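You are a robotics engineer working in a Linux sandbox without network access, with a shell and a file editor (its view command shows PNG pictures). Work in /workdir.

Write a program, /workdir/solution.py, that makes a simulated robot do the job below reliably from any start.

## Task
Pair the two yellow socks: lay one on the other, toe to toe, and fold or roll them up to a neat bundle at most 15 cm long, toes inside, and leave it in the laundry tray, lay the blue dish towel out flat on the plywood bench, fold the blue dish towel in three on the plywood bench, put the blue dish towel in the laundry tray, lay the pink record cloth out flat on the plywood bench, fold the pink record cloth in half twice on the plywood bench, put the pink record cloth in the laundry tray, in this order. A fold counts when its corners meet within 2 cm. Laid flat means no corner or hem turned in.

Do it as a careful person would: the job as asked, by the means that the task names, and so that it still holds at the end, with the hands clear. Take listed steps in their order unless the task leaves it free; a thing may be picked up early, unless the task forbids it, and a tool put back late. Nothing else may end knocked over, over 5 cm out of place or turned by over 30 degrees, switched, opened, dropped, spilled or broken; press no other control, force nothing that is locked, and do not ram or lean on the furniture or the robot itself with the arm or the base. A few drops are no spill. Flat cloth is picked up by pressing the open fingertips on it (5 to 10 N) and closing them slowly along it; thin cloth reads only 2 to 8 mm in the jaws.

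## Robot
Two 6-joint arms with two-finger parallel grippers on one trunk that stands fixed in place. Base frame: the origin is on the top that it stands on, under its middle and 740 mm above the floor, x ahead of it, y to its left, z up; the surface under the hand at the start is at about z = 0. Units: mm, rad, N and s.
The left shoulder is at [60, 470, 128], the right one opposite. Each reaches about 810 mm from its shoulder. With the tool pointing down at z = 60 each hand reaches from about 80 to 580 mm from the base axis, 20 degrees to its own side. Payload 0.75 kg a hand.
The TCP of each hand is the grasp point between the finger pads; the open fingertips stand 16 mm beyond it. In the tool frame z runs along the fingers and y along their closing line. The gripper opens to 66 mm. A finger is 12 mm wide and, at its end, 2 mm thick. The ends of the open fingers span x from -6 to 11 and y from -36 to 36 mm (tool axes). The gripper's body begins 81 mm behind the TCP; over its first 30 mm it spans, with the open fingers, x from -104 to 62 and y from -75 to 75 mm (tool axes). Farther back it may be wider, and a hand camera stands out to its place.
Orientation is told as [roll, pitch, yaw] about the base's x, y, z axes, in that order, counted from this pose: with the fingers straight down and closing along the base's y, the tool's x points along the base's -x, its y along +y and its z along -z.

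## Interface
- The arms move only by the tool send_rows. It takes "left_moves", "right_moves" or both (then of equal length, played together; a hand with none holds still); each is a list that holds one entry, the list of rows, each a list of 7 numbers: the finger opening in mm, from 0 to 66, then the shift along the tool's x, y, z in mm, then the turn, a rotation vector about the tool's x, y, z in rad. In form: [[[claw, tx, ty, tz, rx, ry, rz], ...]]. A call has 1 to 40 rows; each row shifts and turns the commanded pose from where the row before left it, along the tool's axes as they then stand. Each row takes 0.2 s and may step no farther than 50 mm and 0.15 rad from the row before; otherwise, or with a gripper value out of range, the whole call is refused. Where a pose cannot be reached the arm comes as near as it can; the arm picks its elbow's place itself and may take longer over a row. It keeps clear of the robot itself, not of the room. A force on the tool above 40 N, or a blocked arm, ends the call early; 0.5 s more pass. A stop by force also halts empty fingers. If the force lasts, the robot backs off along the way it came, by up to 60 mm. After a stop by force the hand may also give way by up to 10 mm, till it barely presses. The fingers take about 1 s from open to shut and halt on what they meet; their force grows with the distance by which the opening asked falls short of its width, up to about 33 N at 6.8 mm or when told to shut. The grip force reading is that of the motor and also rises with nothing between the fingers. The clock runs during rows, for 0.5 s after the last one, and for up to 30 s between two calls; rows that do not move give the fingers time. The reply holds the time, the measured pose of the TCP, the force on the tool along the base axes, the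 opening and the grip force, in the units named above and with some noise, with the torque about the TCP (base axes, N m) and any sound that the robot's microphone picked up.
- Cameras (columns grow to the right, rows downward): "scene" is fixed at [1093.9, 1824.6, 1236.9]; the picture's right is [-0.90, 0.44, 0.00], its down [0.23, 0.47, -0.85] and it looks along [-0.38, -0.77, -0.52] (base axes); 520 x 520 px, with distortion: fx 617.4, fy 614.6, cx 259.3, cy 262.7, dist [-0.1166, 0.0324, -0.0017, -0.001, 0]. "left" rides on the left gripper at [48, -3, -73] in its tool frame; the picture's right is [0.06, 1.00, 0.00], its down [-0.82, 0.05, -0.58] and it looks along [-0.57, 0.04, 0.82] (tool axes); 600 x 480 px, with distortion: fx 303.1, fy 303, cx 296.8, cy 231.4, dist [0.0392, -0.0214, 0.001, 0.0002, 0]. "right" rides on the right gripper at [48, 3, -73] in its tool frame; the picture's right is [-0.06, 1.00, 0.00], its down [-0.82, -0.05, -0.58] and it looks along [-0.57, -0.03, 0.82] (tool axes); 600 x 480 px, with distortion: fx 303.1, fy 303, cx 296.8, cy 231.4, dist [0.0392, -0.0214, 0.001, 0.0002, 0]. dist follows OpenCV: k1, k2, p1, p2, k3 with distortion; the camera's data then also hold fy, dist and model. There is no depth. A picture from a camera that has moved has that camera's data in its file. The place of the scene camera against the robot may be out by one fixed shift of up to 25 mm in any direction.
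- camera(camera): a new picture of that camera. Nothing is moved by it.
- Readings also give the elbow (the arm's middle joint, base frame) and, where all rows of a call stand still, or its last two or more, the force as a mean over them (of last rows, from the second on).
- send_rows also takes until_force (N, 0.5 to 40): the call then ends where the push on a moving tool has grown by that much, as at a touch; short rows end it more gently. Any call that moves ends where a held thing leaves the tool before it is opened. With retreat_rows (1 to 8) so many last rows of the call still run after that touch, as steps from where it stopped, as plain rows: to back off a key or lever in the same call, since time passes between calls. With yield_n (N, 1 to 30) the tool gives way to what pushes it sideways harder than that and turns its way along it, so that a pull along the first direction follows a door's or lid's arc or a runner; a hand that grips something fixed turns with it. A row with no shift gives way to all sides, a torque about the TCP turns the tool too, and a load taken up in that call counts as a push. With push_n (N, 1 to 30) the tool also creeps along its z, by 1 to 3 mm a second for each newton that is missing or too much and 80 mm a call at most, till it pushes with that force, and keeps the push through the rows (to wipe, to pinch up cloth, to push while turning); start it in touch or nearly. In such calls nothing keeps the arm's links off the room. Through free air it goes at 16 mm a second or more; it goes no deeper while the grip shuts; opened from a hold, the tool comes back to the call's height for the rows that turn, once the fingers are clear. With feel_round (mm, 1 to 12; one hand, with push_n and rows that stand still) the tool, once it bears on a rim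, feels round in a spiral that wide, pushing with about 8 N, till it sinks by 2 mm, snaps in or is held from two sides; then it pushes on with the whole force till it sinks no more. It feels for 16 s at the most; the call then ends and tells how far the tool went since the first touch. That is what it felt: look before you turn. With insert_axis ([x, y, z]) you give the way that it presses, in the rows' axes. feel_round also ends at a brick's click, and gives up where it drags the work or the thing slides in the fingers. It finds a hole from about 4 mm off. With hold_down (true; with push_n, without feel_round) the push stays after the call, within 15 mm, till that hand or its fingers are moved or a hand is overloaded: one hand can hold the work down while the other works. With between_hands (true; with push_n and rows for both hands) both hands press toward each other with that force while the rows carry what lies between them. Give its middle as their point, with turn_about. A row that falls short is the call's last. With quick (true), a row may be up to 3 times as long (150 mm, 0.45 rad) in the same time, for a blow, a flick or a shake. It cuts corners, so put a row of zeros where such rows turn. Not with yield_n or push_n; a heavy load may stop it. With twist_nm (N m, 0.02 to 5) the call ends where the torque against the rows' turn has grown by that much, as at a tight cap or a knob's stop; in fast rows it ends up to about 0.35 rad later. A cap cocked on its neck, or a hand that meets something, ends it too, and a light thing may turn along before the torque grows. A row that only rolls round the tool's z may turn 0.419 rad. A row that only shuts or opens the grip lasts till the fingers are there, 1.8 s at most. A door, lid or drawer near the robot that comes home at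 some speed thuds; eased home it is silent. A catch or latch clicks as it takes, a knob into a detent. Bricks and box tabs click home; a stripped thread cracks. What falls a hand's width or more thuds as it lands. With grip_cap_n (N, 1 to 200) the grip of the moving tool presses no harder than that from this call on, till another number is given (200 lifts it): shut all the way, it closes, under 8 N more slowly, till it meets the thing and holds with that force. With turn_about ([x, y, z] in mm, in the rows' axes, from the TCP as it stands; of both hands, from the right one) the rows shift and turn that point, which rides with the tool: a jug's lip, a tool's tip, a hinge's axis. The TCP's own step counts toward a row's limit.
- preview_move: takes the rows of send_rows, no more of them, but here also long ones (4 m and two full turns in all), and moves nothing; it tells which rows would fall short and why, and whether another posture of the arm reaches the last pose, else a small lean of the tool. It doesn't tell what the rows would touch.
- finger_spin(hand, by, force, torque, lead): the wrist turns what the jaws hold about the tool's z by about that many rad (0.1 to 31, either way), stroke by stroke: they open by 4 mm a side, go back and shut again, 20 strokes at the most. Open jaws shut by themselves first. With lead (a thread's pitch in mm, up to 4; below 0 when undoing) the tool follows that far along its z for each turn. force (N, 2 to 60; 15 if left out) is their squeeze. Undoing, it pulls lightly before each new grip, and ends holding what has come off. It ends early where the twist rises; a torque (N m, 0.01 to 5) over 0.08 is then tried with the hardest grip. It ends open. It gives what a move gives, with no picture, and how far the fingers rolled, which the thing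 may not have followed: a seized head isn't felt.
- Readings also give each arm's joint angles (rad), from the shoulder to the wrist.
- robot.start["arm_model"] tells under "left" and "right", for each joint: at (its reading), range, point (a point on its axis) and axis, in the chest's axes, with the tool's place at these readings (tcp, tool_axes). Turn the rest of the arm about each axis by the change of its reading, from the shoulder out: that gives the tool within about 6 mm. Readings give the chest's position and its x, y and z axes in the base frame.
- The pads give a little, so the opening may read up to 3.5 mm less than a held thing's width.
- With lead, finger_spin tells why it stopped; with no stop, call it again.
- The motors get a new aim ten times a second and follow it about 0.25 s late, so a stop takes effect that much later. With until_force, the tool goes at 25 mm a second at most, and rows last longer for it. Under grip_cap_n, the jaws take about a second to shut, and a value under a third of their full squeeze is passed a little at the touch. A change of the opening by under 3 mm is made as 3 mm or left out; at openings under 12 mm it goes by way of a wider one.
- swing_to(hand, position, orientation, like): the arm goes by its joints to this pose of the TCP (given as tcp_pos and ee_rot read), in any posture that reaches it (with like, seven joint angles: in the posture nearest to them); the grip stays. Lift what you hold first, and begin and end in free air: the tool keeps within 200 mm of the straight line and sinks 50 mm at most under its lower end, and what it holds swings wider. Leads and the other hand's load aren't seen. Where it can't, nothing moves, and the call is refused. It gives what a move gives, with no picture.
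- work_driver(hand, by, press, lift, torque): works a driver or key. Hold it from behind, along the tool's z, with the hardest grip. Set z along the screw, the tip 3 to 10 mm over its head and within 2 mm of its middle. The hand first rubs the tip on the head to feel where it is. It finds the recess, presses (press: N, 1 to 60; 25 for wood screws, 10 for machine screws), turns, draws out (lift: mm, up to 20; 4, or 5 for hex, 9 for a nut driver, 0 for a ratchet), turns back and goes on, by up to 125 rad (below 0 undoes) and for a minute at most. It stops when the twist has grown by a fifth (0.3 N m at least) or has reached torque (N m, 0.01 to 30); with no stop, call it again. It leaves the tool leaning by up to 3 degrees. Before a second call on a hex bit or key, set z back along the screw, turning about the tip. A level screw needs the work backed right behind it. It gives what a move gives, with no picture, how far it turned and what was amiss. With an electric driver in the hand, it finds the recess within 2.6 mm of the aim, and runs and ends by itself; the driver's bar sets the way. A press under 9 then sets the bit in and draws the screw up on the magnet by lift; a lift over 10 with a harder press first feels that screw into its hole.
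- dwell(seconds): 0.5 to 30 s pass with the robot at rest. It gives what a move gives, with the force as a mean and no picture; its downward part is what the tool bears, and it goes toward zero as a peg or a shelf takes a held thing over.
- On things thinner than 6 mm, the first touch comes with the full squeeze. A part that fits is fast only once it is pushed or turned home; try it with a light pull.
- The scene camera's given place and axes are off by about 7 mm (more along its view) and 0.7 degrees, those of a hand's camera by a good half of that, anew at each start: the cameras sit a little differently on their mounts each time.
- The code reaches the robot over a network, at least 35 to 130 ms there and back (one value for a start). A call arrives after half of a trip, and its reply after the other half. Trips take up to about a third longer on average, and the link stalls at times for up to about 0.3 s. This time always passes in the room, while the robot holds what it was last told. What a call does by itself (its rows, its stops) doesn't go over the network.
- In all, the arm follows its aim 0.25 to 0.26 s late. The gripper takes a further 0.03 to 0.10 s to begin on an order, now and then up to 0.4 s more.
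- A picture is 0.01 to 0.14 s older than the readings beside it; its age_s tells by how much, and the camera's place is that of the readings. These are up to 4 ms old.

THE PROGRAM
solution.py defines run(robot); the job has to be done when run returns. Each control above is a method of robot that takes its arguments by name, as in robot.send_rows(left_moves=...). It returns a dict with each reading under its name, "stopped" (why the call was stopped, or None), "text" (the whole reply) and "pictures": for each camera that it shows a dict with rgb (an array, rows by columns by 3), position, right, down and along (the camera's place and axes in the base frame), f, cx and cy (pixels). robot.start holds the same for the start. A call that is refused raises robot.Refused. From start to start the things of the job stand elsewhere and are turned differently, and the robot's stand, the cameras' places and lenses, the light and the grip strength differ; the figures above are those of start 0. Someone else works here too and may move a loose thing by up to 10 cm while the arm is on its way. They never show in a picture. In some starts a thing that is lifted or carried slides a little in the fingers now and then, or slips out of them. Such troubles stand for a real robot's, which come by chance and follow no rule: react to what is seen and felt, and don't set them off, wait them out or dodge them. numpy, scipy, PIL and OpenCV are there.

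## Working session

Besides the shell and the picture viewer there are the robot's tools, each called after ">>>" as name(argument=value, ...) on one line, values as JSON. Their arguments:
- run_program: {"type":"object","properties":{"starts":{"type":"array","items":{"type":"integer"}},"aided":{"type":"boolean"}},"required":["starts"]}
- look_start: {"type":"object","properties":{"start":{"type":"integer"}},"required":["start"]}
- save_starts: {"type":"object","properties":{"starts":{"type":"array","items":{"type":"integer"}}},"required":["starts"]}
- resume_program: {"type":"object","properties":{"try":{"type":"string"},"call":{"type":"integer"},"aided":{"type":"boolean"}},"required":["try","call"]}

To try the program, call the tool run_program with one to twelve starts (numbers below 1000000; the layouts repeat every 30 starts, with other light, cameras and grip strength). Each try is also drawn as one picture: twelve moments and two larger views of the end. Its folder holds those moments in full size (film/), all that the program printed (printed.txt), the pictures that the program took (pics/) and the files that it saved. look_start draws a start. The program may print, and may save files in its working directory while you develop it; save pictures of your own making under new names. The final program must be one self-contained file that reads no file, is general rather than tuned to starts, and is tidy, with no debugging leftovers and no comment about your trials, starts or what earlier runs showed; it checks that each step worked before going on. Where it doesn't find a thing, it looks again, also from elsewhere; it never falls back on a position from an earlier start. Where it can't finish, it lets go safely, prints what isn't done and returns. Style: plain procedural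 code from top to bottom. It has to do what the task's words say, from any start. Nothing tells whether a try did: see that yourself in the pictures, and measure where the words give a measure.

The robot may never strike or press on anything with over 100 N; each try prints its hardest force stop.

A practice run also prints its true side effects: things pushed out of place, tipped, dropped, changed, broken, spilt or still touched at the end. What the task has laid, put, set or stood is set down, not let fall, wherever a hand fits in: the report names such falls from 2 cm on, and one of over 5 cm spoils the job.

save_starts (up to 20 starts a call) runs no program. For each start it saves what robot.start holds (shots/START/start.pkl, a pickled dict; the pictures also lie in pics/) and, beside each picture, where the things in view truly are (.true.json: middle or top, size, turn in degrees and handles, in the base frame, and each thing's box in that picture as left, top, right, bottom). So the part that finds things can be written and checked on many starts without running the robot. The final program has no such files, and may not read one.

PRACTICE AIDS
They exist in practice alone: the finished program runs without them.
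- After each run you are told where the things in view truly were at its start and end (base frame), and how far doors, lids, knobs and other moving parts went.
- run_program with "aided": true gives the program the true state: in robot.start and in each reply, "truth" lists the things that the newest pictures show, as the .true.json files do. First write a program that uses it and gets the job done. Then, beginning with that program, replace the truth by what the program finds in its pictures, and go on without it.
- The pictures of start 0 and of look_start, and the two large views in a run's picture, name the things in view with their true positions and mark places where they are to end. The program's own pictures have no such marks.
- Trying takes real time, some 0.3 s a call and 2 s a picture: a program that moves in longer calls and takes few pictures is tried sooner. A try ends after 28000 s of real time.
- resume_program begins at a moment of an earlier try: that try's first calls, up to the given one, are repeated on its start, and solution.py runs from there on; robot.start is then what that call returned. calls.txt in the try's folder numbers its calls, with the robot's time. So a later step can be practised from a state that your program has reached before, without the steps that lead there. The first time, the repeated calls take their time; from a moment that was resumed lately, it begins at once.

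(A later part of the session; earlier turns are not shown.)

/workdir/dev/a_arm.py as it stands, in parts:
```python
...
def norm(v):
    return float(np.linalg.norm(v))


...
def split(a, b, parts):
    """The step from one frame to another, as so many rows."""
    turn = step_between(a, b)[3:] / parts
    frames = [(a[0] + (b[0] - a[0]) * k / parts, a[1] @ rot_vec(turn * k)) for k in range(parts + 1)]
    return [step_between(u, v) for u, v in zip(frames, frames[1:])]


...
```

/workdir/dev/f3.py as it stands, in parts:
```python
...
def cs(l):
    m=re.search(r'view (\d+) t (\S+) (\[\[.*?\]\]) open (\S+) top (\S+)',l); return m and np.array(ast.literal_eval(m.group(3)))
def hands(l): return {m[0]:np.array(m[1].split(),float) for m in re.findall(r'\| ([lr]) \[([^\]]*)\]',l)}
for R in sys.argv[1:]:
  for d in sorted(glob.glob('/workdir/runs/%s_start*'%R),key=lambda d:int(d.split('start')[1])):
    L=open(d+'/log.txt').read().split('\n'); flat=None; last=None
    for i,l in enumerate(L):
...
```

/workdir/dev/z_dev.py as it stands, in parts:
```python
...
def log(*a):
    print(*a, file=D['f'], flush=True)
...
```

```bash
cd /workdir/dev; python3 tl.py 042 | cut -c1-170
```

```text
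== start241
  flat t=75.1..272.7 .22 .49 .61 .48 .59 .61 .36 .33
    lost {'right': '0.4/0.1'}
  flat t=290.0..451.9 .24 .38 .54 .87 .97 1.01 1.01
    skew 23 | v64 t451 diag 19 sides [269, 270, 402, 410] z [1, 6, 1, 1] top 10
    pulled 14 -2
    skew 11 | v68 t467 diag 13 sides [270, 273, 412, 417] z [1, 6, 1, 1] top 10
    pulled 8 -2
    skew end | v72 t482 diag 7 sides [272, 273, 413, 418] z [1, 6, 1, 1] top 9
    fold | v74 t494 diag 13 sides [274, 274, 336, 351] z [1, 6, 1, 1] top 36
    size [138.42 290.46] fill 0.96 | v77 t511 [[173,144,1],[159,-126,5],[275,-151,4],[310,122,3]] top 19
    gap 7 [-1. 1.] | v78 t513 [[173,144,1],[159,-126,5],[275,-151,4],[310,122,3]] top 19
    gap 15 [-1. -1.] | v79 t515 [[173,144,1],[159,-126,5],[275,-151,4],[310,122,3]] top 19
    gap 15 [1. 1.] | v80 t517 [[173,144,1],[159,-126,5],[275,-151,4],[310,122,3]] top 19
    gap 26 [ 1. -1.] | v81 t519 [[173,144,1],[159,-126,5],[275,-151,4],[310,122,3]] top 19
  flat t=519.8..519.8 .35
    crashed SystemError: time cap

== start242
  flat t=79.9..190.1 .26 .50 .88 .90 1.01
    skew -13 | v19 t190 diag 16 sides [258, 261, 263, 266] z [1, 5, 1, 1] top 6
    pulled 9 -3
    skew -7 | v22 t202 diag 8 sides [261, 264, 265, 268] z [1, 4, 1, 1] top 6
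    fold | v23 t210 diag 18 sides [202, 216, 263, 268] z [1, 2, 1, 1] top 40
    size [145.5 267.5] fill 0.97 | v25 t224 pairs [34,-10] [-36,12] z [1, 6, 1, 6] top 7
  flat t=224.3..489.4 .57 .50 .56 .50 .49 .51 .57 .64 .74 .97 .99
    skew -13 | v59 t489 diag 11 sides [256, 257, 259, 261] z [8, 5, 1, 14] top 15
    pulled 9 -2
    skew -8 | v61 t499 diag 4 sides [257, 259, 262, 262] z [8, 6, 1, 14] top 14
    fold | v62 t521 [[210,-64,7],[406,-120,5],[485,126,1],[313,163,12]] top 41
    size [163.29 256.74] fill 0.85 | v64 t536 [[319,-136,21],[323,-164,5],[272,64,10],[377,82,3]] top 21
  flat t=536.2..536.2 .53
    crashed SystemError: time cap

== start243
  flat t=73.4..426.7 .22 .42 .58 .51 .45 .43 .65 .60 .63 .68 .47 .97 1.01 1.02
    skew -20 | v59 t426 diag 17 sides [266, 269, 404, 406] z [6, 9, 8, 16] top 16
    pulled 12 -2
    skew -3 | v63 t442 diag 8 sides [269, 270, 405, 409] z [6, 9, 7, 16] top 16
    fold | v65 t459 diag 16 sides [266, 269, 329, 346] z [4, 5, 6, 16] top 39
    size [144.22 283.94] fill 0.95 | v67 t473 [[145,-97,1],[149,173,1],[287,169,27],[250,-98,21]] top 27
    gap 15 [-1. 1.] | v68 t475 [[145,-97,1],[149,173,1],[287,169,27],[250,-98,21]] top 27
    gap 22 [-1. -1.] | v69 t477 [[145,-97,1],[149,173,1],[287,169,27],[250,-98,21]] top 27
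    gap 19 [1. 1.] | v70 t479 [[145,-97,1],[149,173,1],[287,169,27],[250,-98,21]] top 27
    gap 41 [ 1. -1.] | v71 t482 [[145,-97,1],[149,173,1],[287,169,27],[250,-98,21]] top 27
  flat t=482.1..536.8 .35 .30 .37
    crashed SystemError: time cap

== start244
  flat t=86.3..144.1 .30 .44 .99
    skew -15 | v11 t144 diag 29 sides [242, 244, 253, 264] z [1, 1, 14, 14] top 14
    pulled 10 -2
    skew -11 | v14 t158 diag 22 sides [248, 248, 258, 266] z [1, 1, 12, 14] top 14
    pulled 8 -1
    skew end | v17 t170 diag 18 sides [248, 249, 260, 266] z [1, 1, 11, 14] top 14
    fold | v18 t178 [[455,164,1],[450,-98,1],[254,-97,12],[258,146,14]] top 45
    size [150.87 264.44] fill 0.92 | v20 t192 [[319,110,1],[318,-151,1],[319,-130,10],[406,68,5]] top 37
  flat t=192.8..453.6 .55 .30 .46 .49 .53 .49 .45 .95 .97 .98 1.00
    skew -2 | v54 t453 diag 20 sides [240, 241, 259, 264] z [1, 13, 2, 20] top 20
    fold | v55 t469 [[390,169,1],[367,-95,8],[188,-87,7],[195,156,16]] top 37
    size [142.64 271.8 ] fill 0.93 | v57 t485 pairs [20,-9] [21,-27] z [7, 11, 7, 1] top 18
    gap 72 [1. 1.] | v58 t487 pairs [20,-9] [21,-27] z [7, 11, 7, 1] top 18
  flat t=487.8..540.0 .54 .53 .60
    crashed SystemError: time cap

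== start245
  flat t=73.5..189.6 .21 .50 .81 1.01 1.02
    skew -3 | v31 t189 diag 6 sides [266, 271, 405, 405] z [1, 7, 4, 15] top 15
    fold | v33 t201 diag 20 sides [270, 271, 344, 356] z [1, 7, 3, 15] top 35
    size [167.44 278.22] fill 0.89 | v35 t215 [[139,127,6],[158,-141,3],[300,-148,1],[303,119,17]] top 17
  flat t=215.1..412.8 .38 .50 .89 .99 .99 1.00 1.01 .99
    skew 2 | v65 t412 diag 1 sides [265, 270, 365, 398] z [1, 1, 8, 20] top 20
    fold | v67 t431 diag 8 sides [264, 271, 280, 334] z [1, 2, 9, 20] top 39
    size [139.55 284.97] fill 0.95 | v69 t444 [[179,140,1],[180,-132,1],[318,-122,11],[264,136,24]] top 28
    gap 21 [-1. 1.] | v70 t446 [[179,140,1],[180,-132,1],[318,-122,11],[264,136,24]] top 28
    gap 5 [-1. -1.] | v71 t448 [[179,140,1],[180,-132,1],[318,-122,11],[264,136,24]] top 28
    gap 29 [1. 1.] | v72 t450 [[179,140,1],[180,-132,1],[318,-122,11],[264,136,24]] top 28
  flat t=450.8..509.5 .34 .60 .95
    crashed SystemError: time cap

== start247
  flat t=77.6..287.7 .30 .57 .52 .86 .94 .95 .92 .84 1.02
    skew 17 | v31 t287 diag 18 sides [254, 255, 261, 262] z [4, 1, 5, 10] top 14
    pulled 11 1
    skew 2 | v34 t300 diag 3 sides [262, 263, 263, 265] z [1, 1, 5, 10] top 10
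    fold | v35 t308 [[218,158,4],[415,175,1],[452,-83,7],[242,-108,10]] top 41
    size [132. 278.] fill 0.98 | v37 t323 pairs [1,5] [-12,-13] z [7, 5, 1, 9] top 13
    gap 19 [-1. 1.] | v38 t325 pairs [1,5] [-12,-13] z [7, 5, 1, 9] top 13
    gap 7 [-1. -1.] | v39 t327 pairs [1,5] [-12,-13] z [7, 5, 1, 9] top 13
    overhang -387 [-01 1. ] | v40 t329 pairs [1,5] [-12,-13] z [7, 5, 1, 9] top 13
    overhang 26 [03 1. ] | v43 t342 pairs [0,3] [-11,-8] z [7, 6, -8, 10] top 11
    fold | v43 t342 pairs [0,3] [-11,-8] z [7, 6, -8, 10] top 11
    gripped [ 1.27  2.74  1.05 -0.01 -0.01  0.02] 2.0/32.9
    over [-8. 2.] depth 27 | v43 t354 SPREAD 97 [[9,45,6],[-2,37,6],[-7,-51,94],[1,-30,72]] top 94
    size [134.79 138.1 ] fill 0.97 | v46 t362 SPREAD 15 [[9,7,1],[-3,-2,1],[-3,-1,11],[-2,-2,2]] top 21
    gap 15 [-1. 1.] | v47 t364 SPREAD 15 [[9,7,1],[-3,-2,1],[-3,-1,11],[-2,-2,2]] top 21
    overhang -247 [ 0.68 -0.73] | v53 t390 SPREAD 15 [[9,7,1],[-3,-2,1],[-3,-1,11],[-2,-2,2]] top 21
    overhang 31 [09 1. ] | v56 t404 SPREAD 16 [[-11,2,-4],[2,0,-3],[5,-2,8],[5,0,-3]] top 20
    gripped [ 0.05  4.59  1.45 -0.01 -0.01  0.02] 2.9/32.7
    scooped | v56 t411 SPREAD 17 [[-11,3,8],[2,0,7],[4,-2,12],[6,-1,8]] top 19
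    landed | v56 t419 SPREAD 16 [[-7,9,6],[-1,-3,6],[5,-2,14],[5,-2,7]] top 25
    size [133.36 134.22] fill 0.96 | v61 t441 SPREAD 16 [[-8,8,6],[-1,-3,6],[4,-2,14],[4,-2,7]] top 25
    gap 16 [-1. -1.] | v62 t443 SPREAD 16 [[-8,8,6],[-1,-3,6],[4,-2,14],[4,-2,7]] top 25
    done p 443.7

== start249
  flat t=83.6..144.8 .25 .40 .98
    skew -21 | v11 t144 diag 29 sides [242, 255, 255, 261] z [1, 1, 1, 14] top 14
    pulled 13 -1
    skew -10 | v13 t156 diag 19 sides [250, 257, 262, 263] z [2, 1, 1, 14] top 14
    pulled 8 -1
    skew end | v16 t168 diag 11 sides [254, 257, 262, 263] z [2, 1, 1, 14] top 14
    fold | v17 t183 [[475,162,2],[257,148,1],[283,-112,1],[465,-91,14]] top 39
    size [135.23 265. ] fill 0.97 | v19 t198 pairs [0,3] [-25,10] z [5, 4, 9, 16] top 16
    gap 11 [1. 1.] | v20 t200 pairs [0,3] [-25,10] z [5, 4, 9, 16] top 16
    gap 23 [ 1. -1.] | v21 t203 pairs [0,3] [-25,10] z [5, 4, 9, 16] top 16
  flat t=203.3..253.1 .52 .97 .99
    skew 10 | v26 t253 diag 9 sides [253, 253, 256, 261] z [2, 6, 8, 1] top 12
    pulled 8 -3
    skew 6 | v28 t263 diag 6 sides [258, 261, 262, 263] z [1, 6, 8, 1] top 9
    fold | v29 t271 [[227,146,2],[436,138,6],[433,-123,8],[226,-115,1]] top 41
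    size [130. 264.] fill 10 | v31 t286 pairs [0,-8] [-3,10] z [3, 1, 1, 2] top 11
    gap 3 [-1. 1.] | v32 t288 pairs [0,-8] [-3,10] z [3, 1, 1, 2] top 11
    gap 1 [-1. -1.] | v33 t290 pairs [0,-8] [-3,10] z [3, 1, 1, 2] top 11
    overhang -391 [-01 1. ] | v34 t292 pairs [0,-8] [-3,10] z [3, 1, 1, 2] top 11
    overhang 19 [04 1. ] | v37 t306 pairs [-2,5] [-2,-8] z [3, 1, -14, -3] top 9
    overhang 21 [02 1. ] | v40 t317 pairs [-3,3] [-1,-9] z [3, 1, -19, -8] top 9
    fold | v40 t317 pairs [-3,3] [-1,-9] z [3, 1, -19, -8] top 9
    gripped [-1.64  2.49 -0.67 -0.02 -0.01  0.02] 2.2/20.7
    over [-2. -2.] depth 21 | v40 t328 pairs [-1,-8] [-6,15] z [3, 1, 106, 89] top 106
    size [132.36 134.85] fill 0.99 | v43 t336 SPREAD 9 [[0,3,2],[-1,-6,1],[1,3,18],[0,-1,13]] top 18
    gap 5 [-1. 1.] | v44 t338 SPREAD 9 [[0,3,2],[-1,-6,1],[1,3,18],[0,-1,13]] top 18
    overhang -244 [ 0.68 -0.73] | v50 t363 SPREAD 9 [[0,3,2],[-1,-6,1],[1,3,18],[0,-1,13]] top 18
    overhang -106 [0.66 0.75] | v53 t374 SPREAD 9 [[0,3,2],[-1,-6,1],[1,3,18],[0,0,12]] top 18
    overhang 31 [02 1. ] | v56 t385 SPREAD 9 [[-2,3,2],[3,-4,1],[-1,2,18],[0,1,13]] top 18
    gripped [-1.08  2.65 -0.31 -0.02 -0.01  0.02] 3.6/20.6
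    scooped | v56 t392 SPREAD 9 [[-2,4,2],[3,-3,1],[-1,0,17],[1,1,13]] top 17
    landed | v56 t399 SPREAD 88 [[-16,10,5],[41,-49,5],[-11,22,21],[-13,18,12]] top 21
    size [132.84 133.17] fill 0.98 | v61 t422 SPREAD 88 [[-18,8,5],[45,-45,5],[-13,21,20],[-15,16,12]] top 21
    gap 25 [-1. -1.] | v62 t425 SPREAD 88 [[-18,8,5],[45,-45,5],[-13,21,20],[-15,16,12]] top 21
  flat t=425.3..533.1 .26 .42 .43 .70 1.00
    crashed SystemError: time cap

== start252
  flat t=76.7..190.1 .24 .43 .55 .84 1.03
    skew 6 | v19 t190 diag 7 sides [253, 255, 259, 261] z [1, 9, 1, 1] top 12
    fold | v20 t197 diag 13 sides [211, 215, 259, 261] z [1, 9, 1, 1] top 36
    size [130.57 277.51] fill 0.97 | v23 t213 pairs [-3,9] [8,-14] z [3, 10, 1, 1] top 19
    gap 20 [1. 1.] | v24 t215 pairs [-3,9] [8,-14] z [3, 10, 1, 1] top 19
    gap 6 [ 1. -1.] | v25 t218 pairs [-3,9] [8,-14] z [3, 10, 1, 1] top 19
    overhang -394 [0.1 0.99] | v26 t220 pairs [-3,9] [8,-14] z [3, 10, 1, 1] top 19
    overhang 33 [-02 1. ] | v28 t232 pairs [-4,7] [9,-14] z [3, 10, -10, -6] top 18
    overhang 27 [-01 1. ] | v30 t240 pairs [-3,8] [9,-13] z [3, 10, -1, 0] top 19
    fold | v30 t240 pairs [-3,8] [9,-13] z [3, 10, -1, 0] top 19
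    gripped [ -2.1    6.48 -17.62   0.02  -0.04  -0.03] 33.2/26.1
    gripped [ 1.11  4.22  0.6  -0.01 -0.01  0.02] 2.0/26.1
    over [6. 0.] depth 22 | v30 t267 SPREAD 85 [[-7,44,3],[2,30,10],[4,-34,84],[1,-41,75]] top 93
    size [135.15 136. ] fill 0.94 | v33 t275 SPREAD 29 [[-12,11,2],[1,-1,2],[6,2,3],[5,-12,5]] top 21
    gap 28 [1. 1.] | v34 t277 SPREAD 29 [[-12,11,2],[1,-1,2],[6,2,3],[5,-12,5]] top 21
  flat t=277.7..522.1 .26 .26 .27 .28 .31 .40 .79 .49 .51 .49
    crashed SystemError: time cap

== start253
  flat t=62.5..117.8 .21 .49 .70
    lost {'left': '0.9/28.2', 'right': '0.0/21.6'}
  flat t=140.8..355.1 .22 .35 .44 .50 .58 .81 .98 1.01 1.01
    skew 10 | v49 t355 diag 11 sides [269, 275, 406, 408] z [6, 13, 1, 8] top 13
    pulled 8 -2
    skew 4 | v53 t370 diag 8 sides [268, 275, 408, 414] z [6, 14, 1, 9] top 14
    fold | v55 t380 diag 9 sides [269, 274, 357, 361] z [6, 15, 1, 9] top 35
    size [166. 278.] fill 0.99 | v57 t394 [[323,-131,6],[315,140,15],[154,145,1],[152,-131,8]] top 15
  flat t=394.2..538.5 .41 .72 .69 .61 .99 .99
    crashed SystemError: time cap

== start257
  flat t=70.3..128.0 .23 .61 1.04
    skew 18 | v22 t128 diag 16 sides [270, 270, 407, 410] z [6, 1, 4, 1] top 8
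    pulled 11 -2
    skew 15 | v25 t140 diag 10 sides [270, 273, 413, 414] z [6, 1, 4, 2] top 8
    pulled 10 0
    skew end | v28 t152 diag 2 sides [270, 273, 413, 414] z [6, 1, 6, 3] top 8
    fold | v30 t162 diag 4 sides [271, 274, 341, 357] z [5, 1, 2, 1] top 36
    size [140.62 295.87] fill 0.95 | v33 t178 [[135,121,1],[124,-156,1],[237,-170,15],[272,101,24]] top 24
  flat t=178.0..273.9 .36 .65 .89 1.03 1.05
    skew 2 | v49 t273 diag 0 sides [267, 270, 406, 407] z [1, 17, 2, 1] top 17
    fold | v51 t290 diag 3 sides [271, 272, 337, 346] z [1, 17, 1, 1] top 36
    size [161.73 296.43] fill 0.92 | v53 t303 [[252,-147,3],[282,124,17],[118,139,1],[120,-134,2]] top 23
  flat t=303.3..448.7 .40 .59 .82 .85 1.00 1.03
    skew -2 | v75 t448 diag 9 sides [266, 270, 403, 404] z [1, 5, 6, 13] top 13
    fold | v77 t458 diag 9 sides [269, 275, 343, 346] z [1, 6, 6, 14] top 32
    size [142.35 284.83] fill 0.98 | v80 t474 [[160,-104,1],[189,171,8],[325,160,7],[298,-108,18]] top 18
    gap 10 [-1. 1.] | v81 t476 [[160,-104,1],[189,171,8],[325,160,7],[298,-108,18]] top 18
    gap 10 [-1. -1.] | v82 t478 [[160,-104,1],[189,171,8],[325,160,7],[298,-108,18]] top 18
    gap 4 [1. 1.] | v83 t481 [[160,-104,1],[189,171,8],[325,160,7],[298,-108,18]] top 18
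    gap 11 [ 1. -1.] | v84 t483 [[160,-104,1],[189,171,8],[325,160,7],[298,-108,18]] top 18
    scooped | v88 t527 [[144,-102,1],[174,171,8],[286,159,58],[264,-107,53]] top 58
    landed | v88 t533 [[384,-103,5],[386,174,12],[537,171,12],[531,-95,25]] top 25
    crashed SystemError: time cap

== start261
  flat t=84.9..219.6 .24 .36 .49 .54 .81 1.00
    skew -11 | v22 t219 diag 10 sides [255, 255, 259, 261] z [1, 4, 9, 11] top 11
    pulled 8 -3
    skew -8 | v25 t232 diag 6 sides [256, 261, 262, 264] z [1, 5, 9, 11] top 11
    fold | v26 t241 diag 6 sides [211, 214, 262, 262] z [1, 5, 10, 11] top 38
    size [129.95 2647] fill 0.97 | v28 t256 pairs [1,-3] [-4,5] z [1, 1, 1, 15] top 26
    gap 6 [1. 1.] | v29 t258 pairs [1,-3] [-4,5] z [1, 1, 1, 15] top 26
    gap 9 [ 1. -1.] | v30 t261 pairs [1,-3] [-4,5] z [1, 1, 1, 15] top 26
    overhang -390 [-05 1. ] | v31 t263 pairs [1,-3] [-4,5] z [1, 1, 1, 15] top 26
    overhang 20 [-02 1. ] | v34 t276 pairs [1,-3] [-4,-2] z [1, 1, -13, 13] top 26
    fold | v34 t276 pairs [1,-3] [-4,-2] z [1, 1, -13, 13] top 26
    gripped [ -2.46   7.24 -17.78   0.01  -0.04  -0.02] 32.2/32.6
    gripped [-0.26  3.4  -0.8  -0.02 -0.02  0.02] 2.2/32.6
    over [-6. -2.] depth 14 | v34 t305 SPREAD 86 [[10,38,1],[11,35,1],[-6,-46,97],[-13,-28,84]] top 97
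    size [133.34 139.84] fill 0.96 | v37 t315 SPREAD 18 [[6,0,1],[8,-4,1],[-9,3,21],[-4,2,5]] top 21
    gap 28 [1. 1.] | v38 t317 SPREAD 18 [[6,0,1],[8,-4,1],[-9,3,21],[-4,2,5]] top 21
  flat t=317.5..524.9 .27 .25 .25 .44 .30 .28 .51 .49
    crashed SystemError: time cap

== start265
  flat t=75.5..208.9 .21 .53 .65 1.03 1.00 .99
    skew 9 | v33 t208 diag 15 sides [263, 271, 398, 403] z [2, 7, 8, 17] top 17
    fold | v35 t221 diag 21 sides [267, 273, 344, 350] z [2, 8, 6, 18] top 35
    size [167.86 277.85] fill 0.98 | v37 t234 [[167,161,2],[160,-110,7],[327,-120,7],[328,146,19]] top 19
  flat t=234.1..303.7 .41 .86 1.02 1.02
    skew 10 | v48 t303 diag 15 sides [267, 272, 403, 406] z [11, 13, 5, 18] top 18
    pulled 8 -2
    skew 4 | v52 t319 diag 9 sides [269, 274, 406, 408] z [10, 12, 5, 19] top 19
    fold | v54 t332 diag 17 sides [270, 272, 345, 348] z [10, 12, 5, 19] top 37
    size [139.39 2794] fill 0.99 | v56 t347 [[191,156,3],[175,-122,1],[309,-134,8],[325,135,21]] top 21
    gap 12 [-1. 1.] | v57 t349 [[191,156,3],[175,-122,1],[309,-134,8],[325,135,21]] top 21
    gap 3 [-1. -1.] | v58 t351 [[191,156,3],[175,-122,1],[309,-134,8],[325,135,21]] top 21
    gap 14 [1. 1.] | v59 t353 [[191,156,3],[175,-122,1],[309,-134,8],[325,135,21]] top 21
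    gap 7 [ 1. -1.] | v60 t355 [[191,156,3],[175,-122,1],[309,-134,8],[325,135,21]] top 21
    scooped | v64 t392 [[180,152,3],[171,-125,1],[279,-128,38],[293,138,60]] top 60
    landed | v64 t399 [[404,164,8],[426,-114,5],[557,-103,21],[550,158,22]] top 23
    landed stroked | v64 t405 [[401,163,9],[418,-111,5],[550,-106,15],[546,157,22]] top 23
    size [1509 274.31] fill 0.96 | v69 t430 [[291,601,9],[285,325,5],[417,319,16],[435,582,22]] top 23
  flat t=430.5..521.2 .36 .35 .40 .54
    crashed SystemError: time cap
```

```bash
cd /workdir/dev; python3 f3.py 042 | cut -c1-200; cat > t3.py <<'EOF'
"""t3.py RUN: ridge pinches of the towel"""
import re,glob,sys,numpy as np,ast
def cs(l):
    m=re.search(r'view (\d+) t (\S+) (\[\[.*?\]\]) open (\S+) top (\S+)',l); return m and np.array(ast.literal_eval(m.group(3)))
def hands(l): return {m[0]:np.array(m[1].split(),float) for m in re.findall(r'\| ([lr]) \[([^\]]*)\]',l)}
for R in sys.argv[1:]:
  for d in sorted(glob.glob('/workdir/runs/%s_start*'%R),key=lambda d:int(d.split('start')[1])):
    L=open(d+'/log.txt').read().split('\n'); flat=None; last=None; pr={}
    for i,l in enumerate(L):
        w=l.split()
        if not l.startswith('RES'): continue
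        if w[1] in('skew','flatten'): flat=cs(l); np_=0
        if w[1]=='pinch' and w[2]=='44.0' and flat is not None:
            np_+=1
            if np_==1: pr=hands(L[i-2]); pin=l
        if w[1]=='fold' and flat is not None and 'here {' in l: held=cs(l); here=l.split('here')[1].split('view')[0]; bx=np.array(ast.literal_eval(l.split('fold ')[1].split(' here')[0]))
        if w[1]=='size' and flat is not None and 'off' in l:
            c0=flat; c=cs(l); flat=None
            if max(np.linalg.norm(a-b) for a in c0 for b in c0)<420 or len(pr)<2: continue
            m=c0.mean(0); o=[]; way=np.sign(bx[2,0]-bx[0,0])
            sides=np.array(ast.literal_eval(l.split('sides ')[1].split(' off')[0]))
            for k,h in enumerate('lr'):
                a,b=[[j for j in range(4) if ((c0[j,0]-m[0])*way>0)==lead and (c0[j,1]>m[1])==(h=='l')][0] for lead in (0,1)]
                bb=bx[(bx[:,1]>m[1])==(h=='l')]
                o.append('%s from top hem %3.0f (box %+3.0f z%2d) to bottom hem %3.0f (box %+3.0f z%2d) -> w %3.0f true %3.0f dy%+3.0f'%(h,(pr[h][0]-c0[a,0])*way,(c0[a,0]-bb[0,0])*way,c0[a,2],(c0[b,0]-pr[h][0])*way,(bb[1,0]-c0[b,0])*way,c0[b,2],sides[0][1-k],abs(c[a,0]-c[b,0]),c[a,1]-c[b,1]))
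            print(d[-12:].replace('_start',':'),'away  ' if way>0 else 'toward',np_,' | '.join(o))
EOF
python3 t3.py 036 037 038 039 040 041 042
```

```text
042:242 N 1 l box -3 drift +0 hand-10 F15.8 op2.0 roll 0.00 in 73/-11 near-far-34 dy+10 | r box +2 drift +0 hand -2 F15.7 op1.7 roll 0.00 in 65/-20 near-far-36 dy+12
042:242 N 3 l box -4 drift +2 hand -8 F18.7 op0.0 roll 0.00 in 121/-34 near-far-105 dy-18 | r box +5 drift -2 hand +1 F13.8 op2.0 roll 0.00 in 62/-2 near-far +4 dy-28
042:244 N 1 l box -8 drift +0 hand-12 F13.2 op1.9 roll 0.00 in 56/-5 near-far-87 dy+42 | r box +0 drift +0 hand -4 F13.0 op1.9 roll 0.00 in 61/ 3 near-far -1 dy-21
042:244 F 2 l box -5 drift +0 hand +0 F14.9 op0.0 roll 0.00 in -18/64 near-far+21 dy+27 | r box +4 drift -2 hand+14 F13.5 op1.9 roll 0.00 in 18/60 near-far+20 dy +9
042:247 N 1 l box +0 drift -2 hand -4 F12.9 op2.0 roll 0.00 in 64/ 0 near-far-12 dy-13 | r box -4 drift +0 hand-11 F13.1 op2.0 roll 0.00 in 49/ 1 near-far -1 dy -5
042:249 F 2 l box -2 drift +2 hand +8 F15.2 op2.2 roll 0.00 in -8/53 near-far +0 dy -3 | r box -0 drift +2 hand +6 F11.3 op0.0 roll 0.00 in  7/68 near-far+25 dy+10
042:249 N 1 l box +2 drift +0 hand -1 F16.9 op2.2 roll 0.00 in 52/-3 near-far +0 dy -8 | r box +4 drift +0 hand +2 F12.3 op2.2 roll 0.02 in 56/-2 near-far +3 dy-10
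042:252 F 1 l box +4 drift +2 hand+12 F16.6 op1.7 roll 0.00 in -10/52 near-far -8 dy-14 | r box +4 drift +0 hand+12 F15.9 op2.2 roll-0.02 in -9/50 near-far -3 dy -9
042:261 F 1 l box +4 drift +0 hand+10 F16.7 op1.9 roll 0.00 in -5/52 near-far +1 dy +3 | r box -3 drift +0 hand +6 F14.8 op1.7 roll 0.00 in -7/52 near-far +4 dy +5
037:155 away   1 l from top hem 111 (box +20 z 1) to bottom hem 246 (box +21 z16) -> w 146 true 132 dy+14 | r from top hem 145 (box  -3 z 1) to bottom hem 256 (box +15 z10) -> w 135 true 134 dy+14
037:162 away   1 l from top hem 143 (box  -2 z 1) to bottom hem 269 (box  +3 z 1) -> w 135 true 118 dy-17 | r from top hem 139 (box  -7 z 1) to bottom hem 272 (box  +1 z11) -> w 132 true 134 dy-19
037:167 away   1 l from top hem 134 (box  +2 z 2) to bottom hem 280 (box  -1 z 7) -> w 135 true 136 dy -4 | r from top hem 146 (box  -7 z 1) to bottom hem 266 (box  +3 z14) -> w 139 true 139 dy -3
037:167 away   1 l from top hem 132 (box  +4 z 1) to bottom hem 278 (box  -5 z 4) -> w 135 true 138 dy -5 | r from top hem 140 (box  -1 z 1) to bottom hem 263 (box  +3 z11) -> w 138 true 137 dy +0
037:168 away   1 l from top hem 137 (box  +0 z 9) to bottom hem 260 (box +15 z18) -> w 142 true 138 dy+13 | r from top hem 143 (box  +2 z 1) to bottom hem 269 (box  +5 z 2) -> w 141 true 135 dy+12
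041:211 away   1 l from top hem 140 (box  -2 z11) to bottom hem 266 (box  +1 z 8) -> w 141 true 134 dy-18 | r from top hem 143 (box  -9 z 1) to bottom hem 272 (box  +0 z 1) -> w 140 true 142 dy-13
041:211 away   1 l from top hem 140 (box  -7 z 1) to bottom hem 249 (box +18 z17) -> w 138 true 136 dy +5 | r from top hem 143 (box  -5 z 1) to bottom hem 260 (box  +7 z 6) -> w 139 true 133 dy +9
041:215 away   1 l from top hem 139 (box  -1 z 9) to bottom hem 267 (box  +5 z12) -> w 138 true 137 dy -4 | r from top hem 138 (box  -4 z 4) to bottom hem 267 (box  +3 z 7) -> w 141 true 140 dy +0
041:223 away   1 l from top hem 139 (box  -4 z 7) to bottom hem 268 (box  +7 z15) -> w 137 true 135 dy +8 | r from top hem 147 (box  -6 z 1) to bottom hem 259 (box  +7 z 1) -> w 136 true 136 dy+12
041:227 away   1 l from top hem 138 (box  -6 z 1) to bottom hem 273 (box  +4 z12) -> w 134 true 137 dy +6 | r from top hem 140 (box  -1 z 1) to bottom hem 274 (box  +0 z 1) -> w 139 true 138 dy+18
042:241 toward 1 l from top hem 131 (box  +3 z 1) to bottom hem 287 (box  -5 z 1) -> w 135 true 137 dy-22 | r from top hem 124 (box  +5 z 1) to bottom hem 289 (box  -3 z 6) -> w 135 true 116 dy-25
042:243 toward 2 l from top hem 142 (box  -5 z 7) to bottom hem 266 (box  +3 z 9) -> w 132 true 138 dy -4 | r from top hem 126 (box  -0 z16) to bottom hem 278 (box  -0 z 6) -> w 142 true 105 dy -1
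042:245 toward 1 l from top hem 129 (box  +3 z15) to bottom hem 276 (box  +2 z 1) -> w 158 true 164 dy -8 | r from top hem 133 (box  -1 z 4) to bottom hem 272 (box  -2 z 7) -> w 136 true 142 dy -7
042:245 toward 2 l from top hem 111 (box +19 z20) to bottom hem 254 (box +14 z 1) -> w 128 true  85 dy -4 | r from top hem 128 (box  +3 z 8) to bottom hem 270 (box -14 z 1) -> w 139 true 138 dy+10
042:253 toward 1 l from top hem 127 (box  +8 z14) to bottom hem 281 (box  -7 z 1) -> w 161 true 161 dy -5 | r from top hem 131 (box  +8 z 6) to bottom hem 283 (box  -8 z 9) -> w 165 true 171 dy +0
042:257 toward 1 l from top hem 134 (box  -2 z 3) to bottom hem 279 (box  -1 z 6) -> w 135 true 137 dy-20 | r from top hem 131 (box  -1 z 6) to bottom hem 283 (box  -2 z 1) -> w 133 true 113 dy-14
042:257 toward 2 l from top hem 131 (box  +3 z17) to bottom hem 275 (box  -1 z 2) -> w 160 true 164 dy-15 | r from top hem 122 (box  +8 z 1) to bottom hem 285 (box  -7 z 1) -> w 144 true 132 dy-13
042:257 toward 1 l from top hem 134 (box  +2 z 6) to bottom hem 269 (box  -3 z 5) -> w 138 true 136 dy-11 | r from top hem 125 (box  -1 z13) to bottom hem 279 (box  -3 z 1) -> w 141 true 138 dy -4
042:265 toward 1 l from top hem 123 (box  +2 z17) to bottom hem 275 (box  +1 z 2) -> w 166 true 161 dy-15 | r from top hem 130 (box  -0 z 8) to bottom hem 273 (box  +1 z 7) -> w 164 true 167 dy-10
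042:265 toward 1 l from top hem 125 (box  +5 z19) to bottom hem 281 (box  +2 z10) -> w 137 true 134 dy-21 | r from top hem 131 (box  +4 z 5) to bottom hem 277 (box  +3 z12) -> w 137 true 134 dy-12
```

```bash
cd /workdir/dev; cat > t4.py <<'EOF'
import re,glob,sys,numpy as np,ast
def cs(l):
    m=re.search(r'view (\d+) t (\S+) (\[\[.*?\]\]) open (\S+) top (\S+)',l); return m and np.array(ast.literal_eval(m.group(3)))
def hands(l): return {m[0]:np.array(m[1].split(),float) for m in re.findall(r'\| ([lr]) \[([^\]]*)\]',l)}
for R in sys.argv[1:]:
  for d in sorted(glob.glob('/workdir/runs/%s_start*'%R),key=lambda d:int(d.split('start')[1])):
    L=open(d+'/log.txt').read().split('\n'); flat=None; st=[]
    for i,l in enumerate(L):
        w=l.split()
        if not l.startswith('RES'): continue
        if w[1] in('skew','flatten'): flat=cs(l); st=[flat]; dn=None
        if w[1]=='down' and flat is not None: dn=hands(L[i-1])
        if w[1] in('fold','laid') and flat is not None: st.append(cs(l))
        if w[1]=='size' and flat is not None and 'off' in l:
            c0=flat; st.append(cs(l)); flat=None; v=l.split('view ')[1].split()[0]
            if max(np.linalg.norm(a-b) for a in c0 for b in c0)<420 or not dn: continue
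            m=c0.mean(0); o=[]; way=np.sign(st[-1][:,0].mean()-m[0])
            for k,h in enumerate('lr'):
                a,b=[[j for j in range(4) if ((c0[j,0]-m[0])*way>0)==lead and (c0[j,1]>m[1])==(h=='l')][0] for lead in (0,1)]
                o.append('%s bottom %s top %s hand %s'%(h,[int(s[b,0]) for s in st],[int(s[a,0]) for s in st[2:]],dn[h][[0,2]].astype(int).tolist()))
            print(d[-12:].replace('_start',':'),'v'+v,' | '.join(o))
EOF
python3 t4.py 041 042; cat rv.py
```

```text
041:211 v36 l bottom [590, 588, 592, 588] top [458, 454] hand [571, 14] | r bottom [601, 593, 607, 607] top [466, 465] hand [585, 17]
041:211 v67 l bottom [582, 582, 591, 589] top [458, 453] hand [577, 8] | r bottom [575, 571, 582, 581] top [451, 448] hand [569, 18]
041:215 v46 l bottom [555, 551, 561, 556] top [425, 419] hand [544, 15] | r bottom [574, 573, 575, 573] top [436, 433] hand [554, 15]
041:223 v37 l bottom [574, 568, 577, 574] top [441, 439] hand [560, 12] | r bottom [567, 566, 570, 562] top [434, 426] hand [558, 13]
041:227 v35 l bottom [576, 563, 585, 582] top [447, 445] hand [565, 14] | r bottom [571, 561, 574, 566] top [436, 428] hand [556, 16]
042:241 v77 l bottom [172, 181, 173, 173] top [311, 310] hand [196, 14] | r bottom [168, 178, 174, 159] top [289, 275] hand [191, 14]
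042:243 v67 l bottom [165, 161, 154, 149] top [288, 287] hand [179, 10] | r bottom [140, 144, 145, 145] top [249, 250] hand [157, 15]
042:245 v35 l bottom [167, 160, 138, 139] top [300, 303] hand [183, 15] | r bottom [167, 170, 164, 158] top [306, 300] hand [188, 12]
042:245 v69 l bottom [190, 207, 179, 179] top [263, 264] hand [193, 16] | r bottom [173, 176, 175, 180] top [315, 318] hand [204, 14]
042:253 v57 l bottom [180, 176, 154, 154] top [316, 315] hand [206, 12] | r bottom [183, 179, 152, 152] top [323, 323] hand [206, 14]
042:257 v33 l bottom [140, 138, 132, 135] top [272, 272] hand [163, 10] | r bottom [153, 156, 151, 124] top [269, 237] hand [176, 13]
042:257 v53 l bottom [147, 148, 117, 118] top [282, 282] hand [166, 11] | r bottom [129, 136, 117, 120] top [255, 252] hand [155, 13]
042:257 v80 l bottom [183, 190, 185, 189] top [323, 325] hand [200, 12] | r bottom [160, 163, 160, 160] top [298, 298] hand [186, 12]
042:265 v37 l bottom [194, 198, 165, 167] top [326, 328] hand [210, 19] | r bottom [197, 201, 165, 160] top [333, 327] hand [214, 15]
042:265 v56 l bottom [195, 201, 190, 191] top [327, 325] hand [209, 16] | r bottom [187, 195, 183, 175] top [318, 309] hand [203, 14]
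"""rv.py colour half RUN_startS:view,... : raw first picture crop + mosaic round the thing"""
import sys,glob,pickle; sys.path.insert(0,'/workdir/dev')
import mos; from off import *
name=sys.argv[1]; h=float(sys.argv[2]); ims=[]
for a in sys.argv[4:]:
    run,sel=a.split(':')
    for v in sel.split(','):
        f=glob.glob(f'/workdir/runs/{run}/v{int(v):03d}*.pkl')[0]
        c=[t for n,v in pickle.load(open(f,"rb"))["truth"].items() if name in n for t in v][0]["centre"]
        ims.append(mos.one(f,name,int(sys.argv[3]),[max(c[0]-h,-38),max(c[1]-h,-598),c[0]+h,c[1]+h]))
tile(ims,min(len(ims),max(1,1900//ims[0].shape[1])))
```

```bash
cd /workdir/dev; python3 rv.py blue 175 2 042_start253:57 042_start265:37 042_start245:35 042_start265:56,69; ls ../runs/042_start265/ | head -20; ls ../runs/042_start265/pics | wc -l
```

```text
calls.txt
film
film.png
log.txt
p001.png
p002.png
p003.png
p004.png
pics
printed.txt
solution.py
v001_survey.pkl
v002_look.pkl
v003_find.pkl
v004_look.pkl
v005_look.pkl
v006_look.pkl
v007_look.pkl
v008_look.pkl
v009_look.pkl
224
```

View /workdir/pics/v.png

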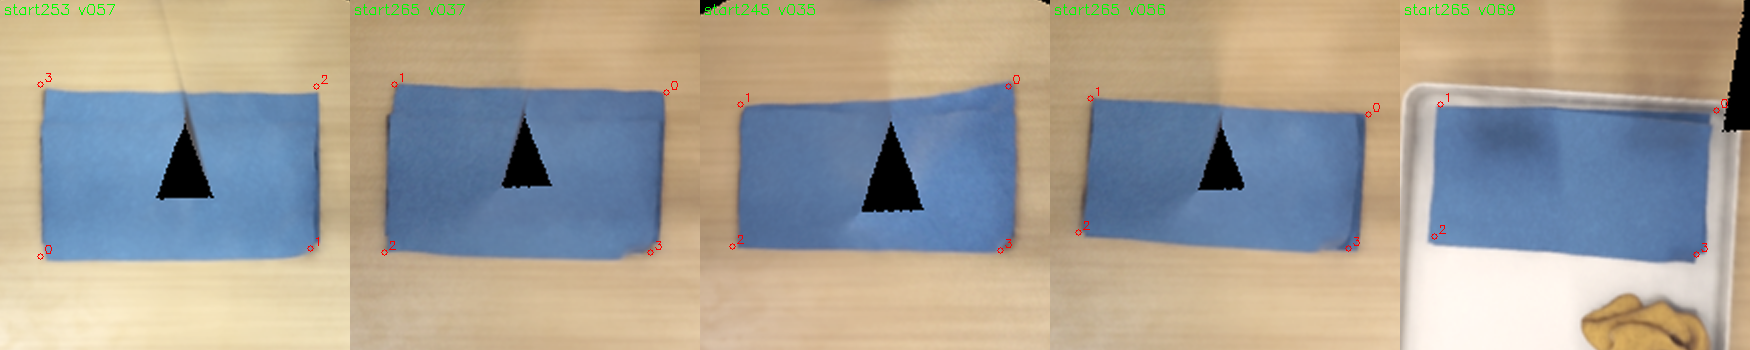

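```bash
cd /workdir/dev; cat fv.py | head -30; for s in 242 244 252 261; do echo == $s; awk '/RES size/{f=1} f' ../runs/042_start$s/log.txt | grep -E "RES (flatten|lay|trail|pinch 4[6]|pinch 5|doubled T)" | sed -e 's/err=[^]]*\]//g; s/lean=[^]]*\]//g; s/roll=[-0-9.]*//g' | awk '$2=="flatten"{printf "\n v%s %s",$7,$5} $2=="lay"{printf " %s%s",$3,$4} $2=="trail"{printf " trail"} $2=="doubled"{printf " D"} $2=="pinch"{for(i=1;i<=NF;i++) if($i=="->"){split($(i+1),a,"/"); printf " %s",a[1]}}'; echo; done
```

```text
"""fv.py RUN start colour t0 t1 ...: flatten steps with the grips chosen"""
import sys,glob,re,pickle; sys.path.insert(0,'/workdir/dev')
import mos; from off import *
G=mos.G; ims=[]; R=sys.argv[1]
for a in sys.argv[2:]:
    s,name,t0,t1=a.split(':'); L=[l for l in open(f'/workdir/runs/{R}_start{s}/log.txt') if l.startswith('RES')]
    idx=[i for i,l in enumerate(L) if l.split()[1]=='flatten' and float(t0)<=float(re.search(r' t (\S+)',l).group(1))<=float(t1)]
    for i in idx:
        v=int(re.search(r'view (\d+)',L[i]).group(1)); f=glob.glob(f'/workdir/runs/{R}_start{s}/v{v:03d}*.pkl')[0]
        c=[t for n,w in pickle.load(open(f,"rb"))["truth"].items() if name in n for t in w][0]["centre"]; h=230 if name=='pink' else 290
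        box=[max(c[0]-h,-38),max(c[1]-h,-598),c[0]+h,c[1]+h]; m=mos.one(f,name,1,box); o=px(G,box[:2]); txt=L[i].split()[4]; pin=0
        for l in L[i+1:]:
            w=l.split()
            if w[1] in('flatten','skew','fold'): break
            nums=[np.array([float(x) for x in q.split(',')]) for q in re.findall(r'array\(\[([^\]]*)\]\)',l)]
            if w[1]=='hold' and nums:
                txt+=' h'+w[2]
                for k in (0,2): cv2.line(m,tuple((px(G,nums[k])-o).tolist()),tuple((px(G,nums[k]-52*nums[k+1])-o).tolist()),(0,0,255),2)
            if w[1]=='trail': txt+=' tr'+w[2][0]; cv2.line(m,tuple((px(G,nums[0])-o).tolist()),tuple((px(G,nums[0]-58*nums[1])-o).tolist()),(0,0,0),2)
            if w[1]=='lay': txt+=' %s%s'%(w[2][0],w[3])
            if w[1]=='lost': txt+=' lost'
            if w[1]=='pinch': pin+=1
        cv2.putText(m,txt+' p%d'%pin,(3,m.shape[0]-6),0,0.5,(0,0,0),1); ims.append(m)
tile(ims,1900//max(i.shape[1] for i in ims))
== 242

 v25 0.57 D 2.0 2.2 away223
 v29 0.50 D trail 1.7
 v33 0.56 2.2 2.2 away314
 v36 0.50 D 2.7 1.7 away219
 v39 0.49 D 2.0 11.3 away300
 v42 0.51 D trail 2.0
 v46 0.57 2.0 2.1 away225
 v50 0.64 1.7 2.1 away216
 v54 0.74 1.5 2.0 toward196
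 v57 0.97
 v59 0.99
 v64 0.53
== 244

 v20 0.55 D 1.5 2.6 away226
 v23 0.30 D trail 1.9
 v27 0.46 1.9 1.9 away300
 v30 0.49 D 2.6 2.2 away192
 v34 0.53 D 2.2 11.1 away220
 v37 0.49 D trail 1.9
 v40 0.45 1.9 2.2 away162
 v44 0.95
 v47 0.97 1.9 2.2 away227
 v51 0.98
 v54 1.00
 v58 0.54 D 6.7 1.9 away224
 v61 0.53 D 2.2 3.7 toward221
 v64 0.60
== 252

 v34 0.26 D trail 6.2
 v37 0.26 D trail 2.6
 v40 0.27 trail 0.0 0.0 0.0
 v43 0.28 trail 2.9
 v46 0.31 trail 1.8
 v50 0.40 2.4 2.1 toward224
 v53 0.79 1.9 2.3 away300
 v56 0.49 D 2.9 2.3 away224
 v59 0.51 D 2.0 1.9 away334
 v62 0.49 D trail 0.6
== 261

 v38 0.27 D trail 3.5
 v41 0.25 D trail 4.2
 v44 0.25 D trail 1.9
 v47 0.44 D 2.8 2.5 toward191
 v51 0.30 D trail 0.0 2.2
 v54 0.28 trail 0.0 1.4
 v57 0.51 2.2 2.2 away331
 v60 0.49 D 1.8 1.7 away224
```

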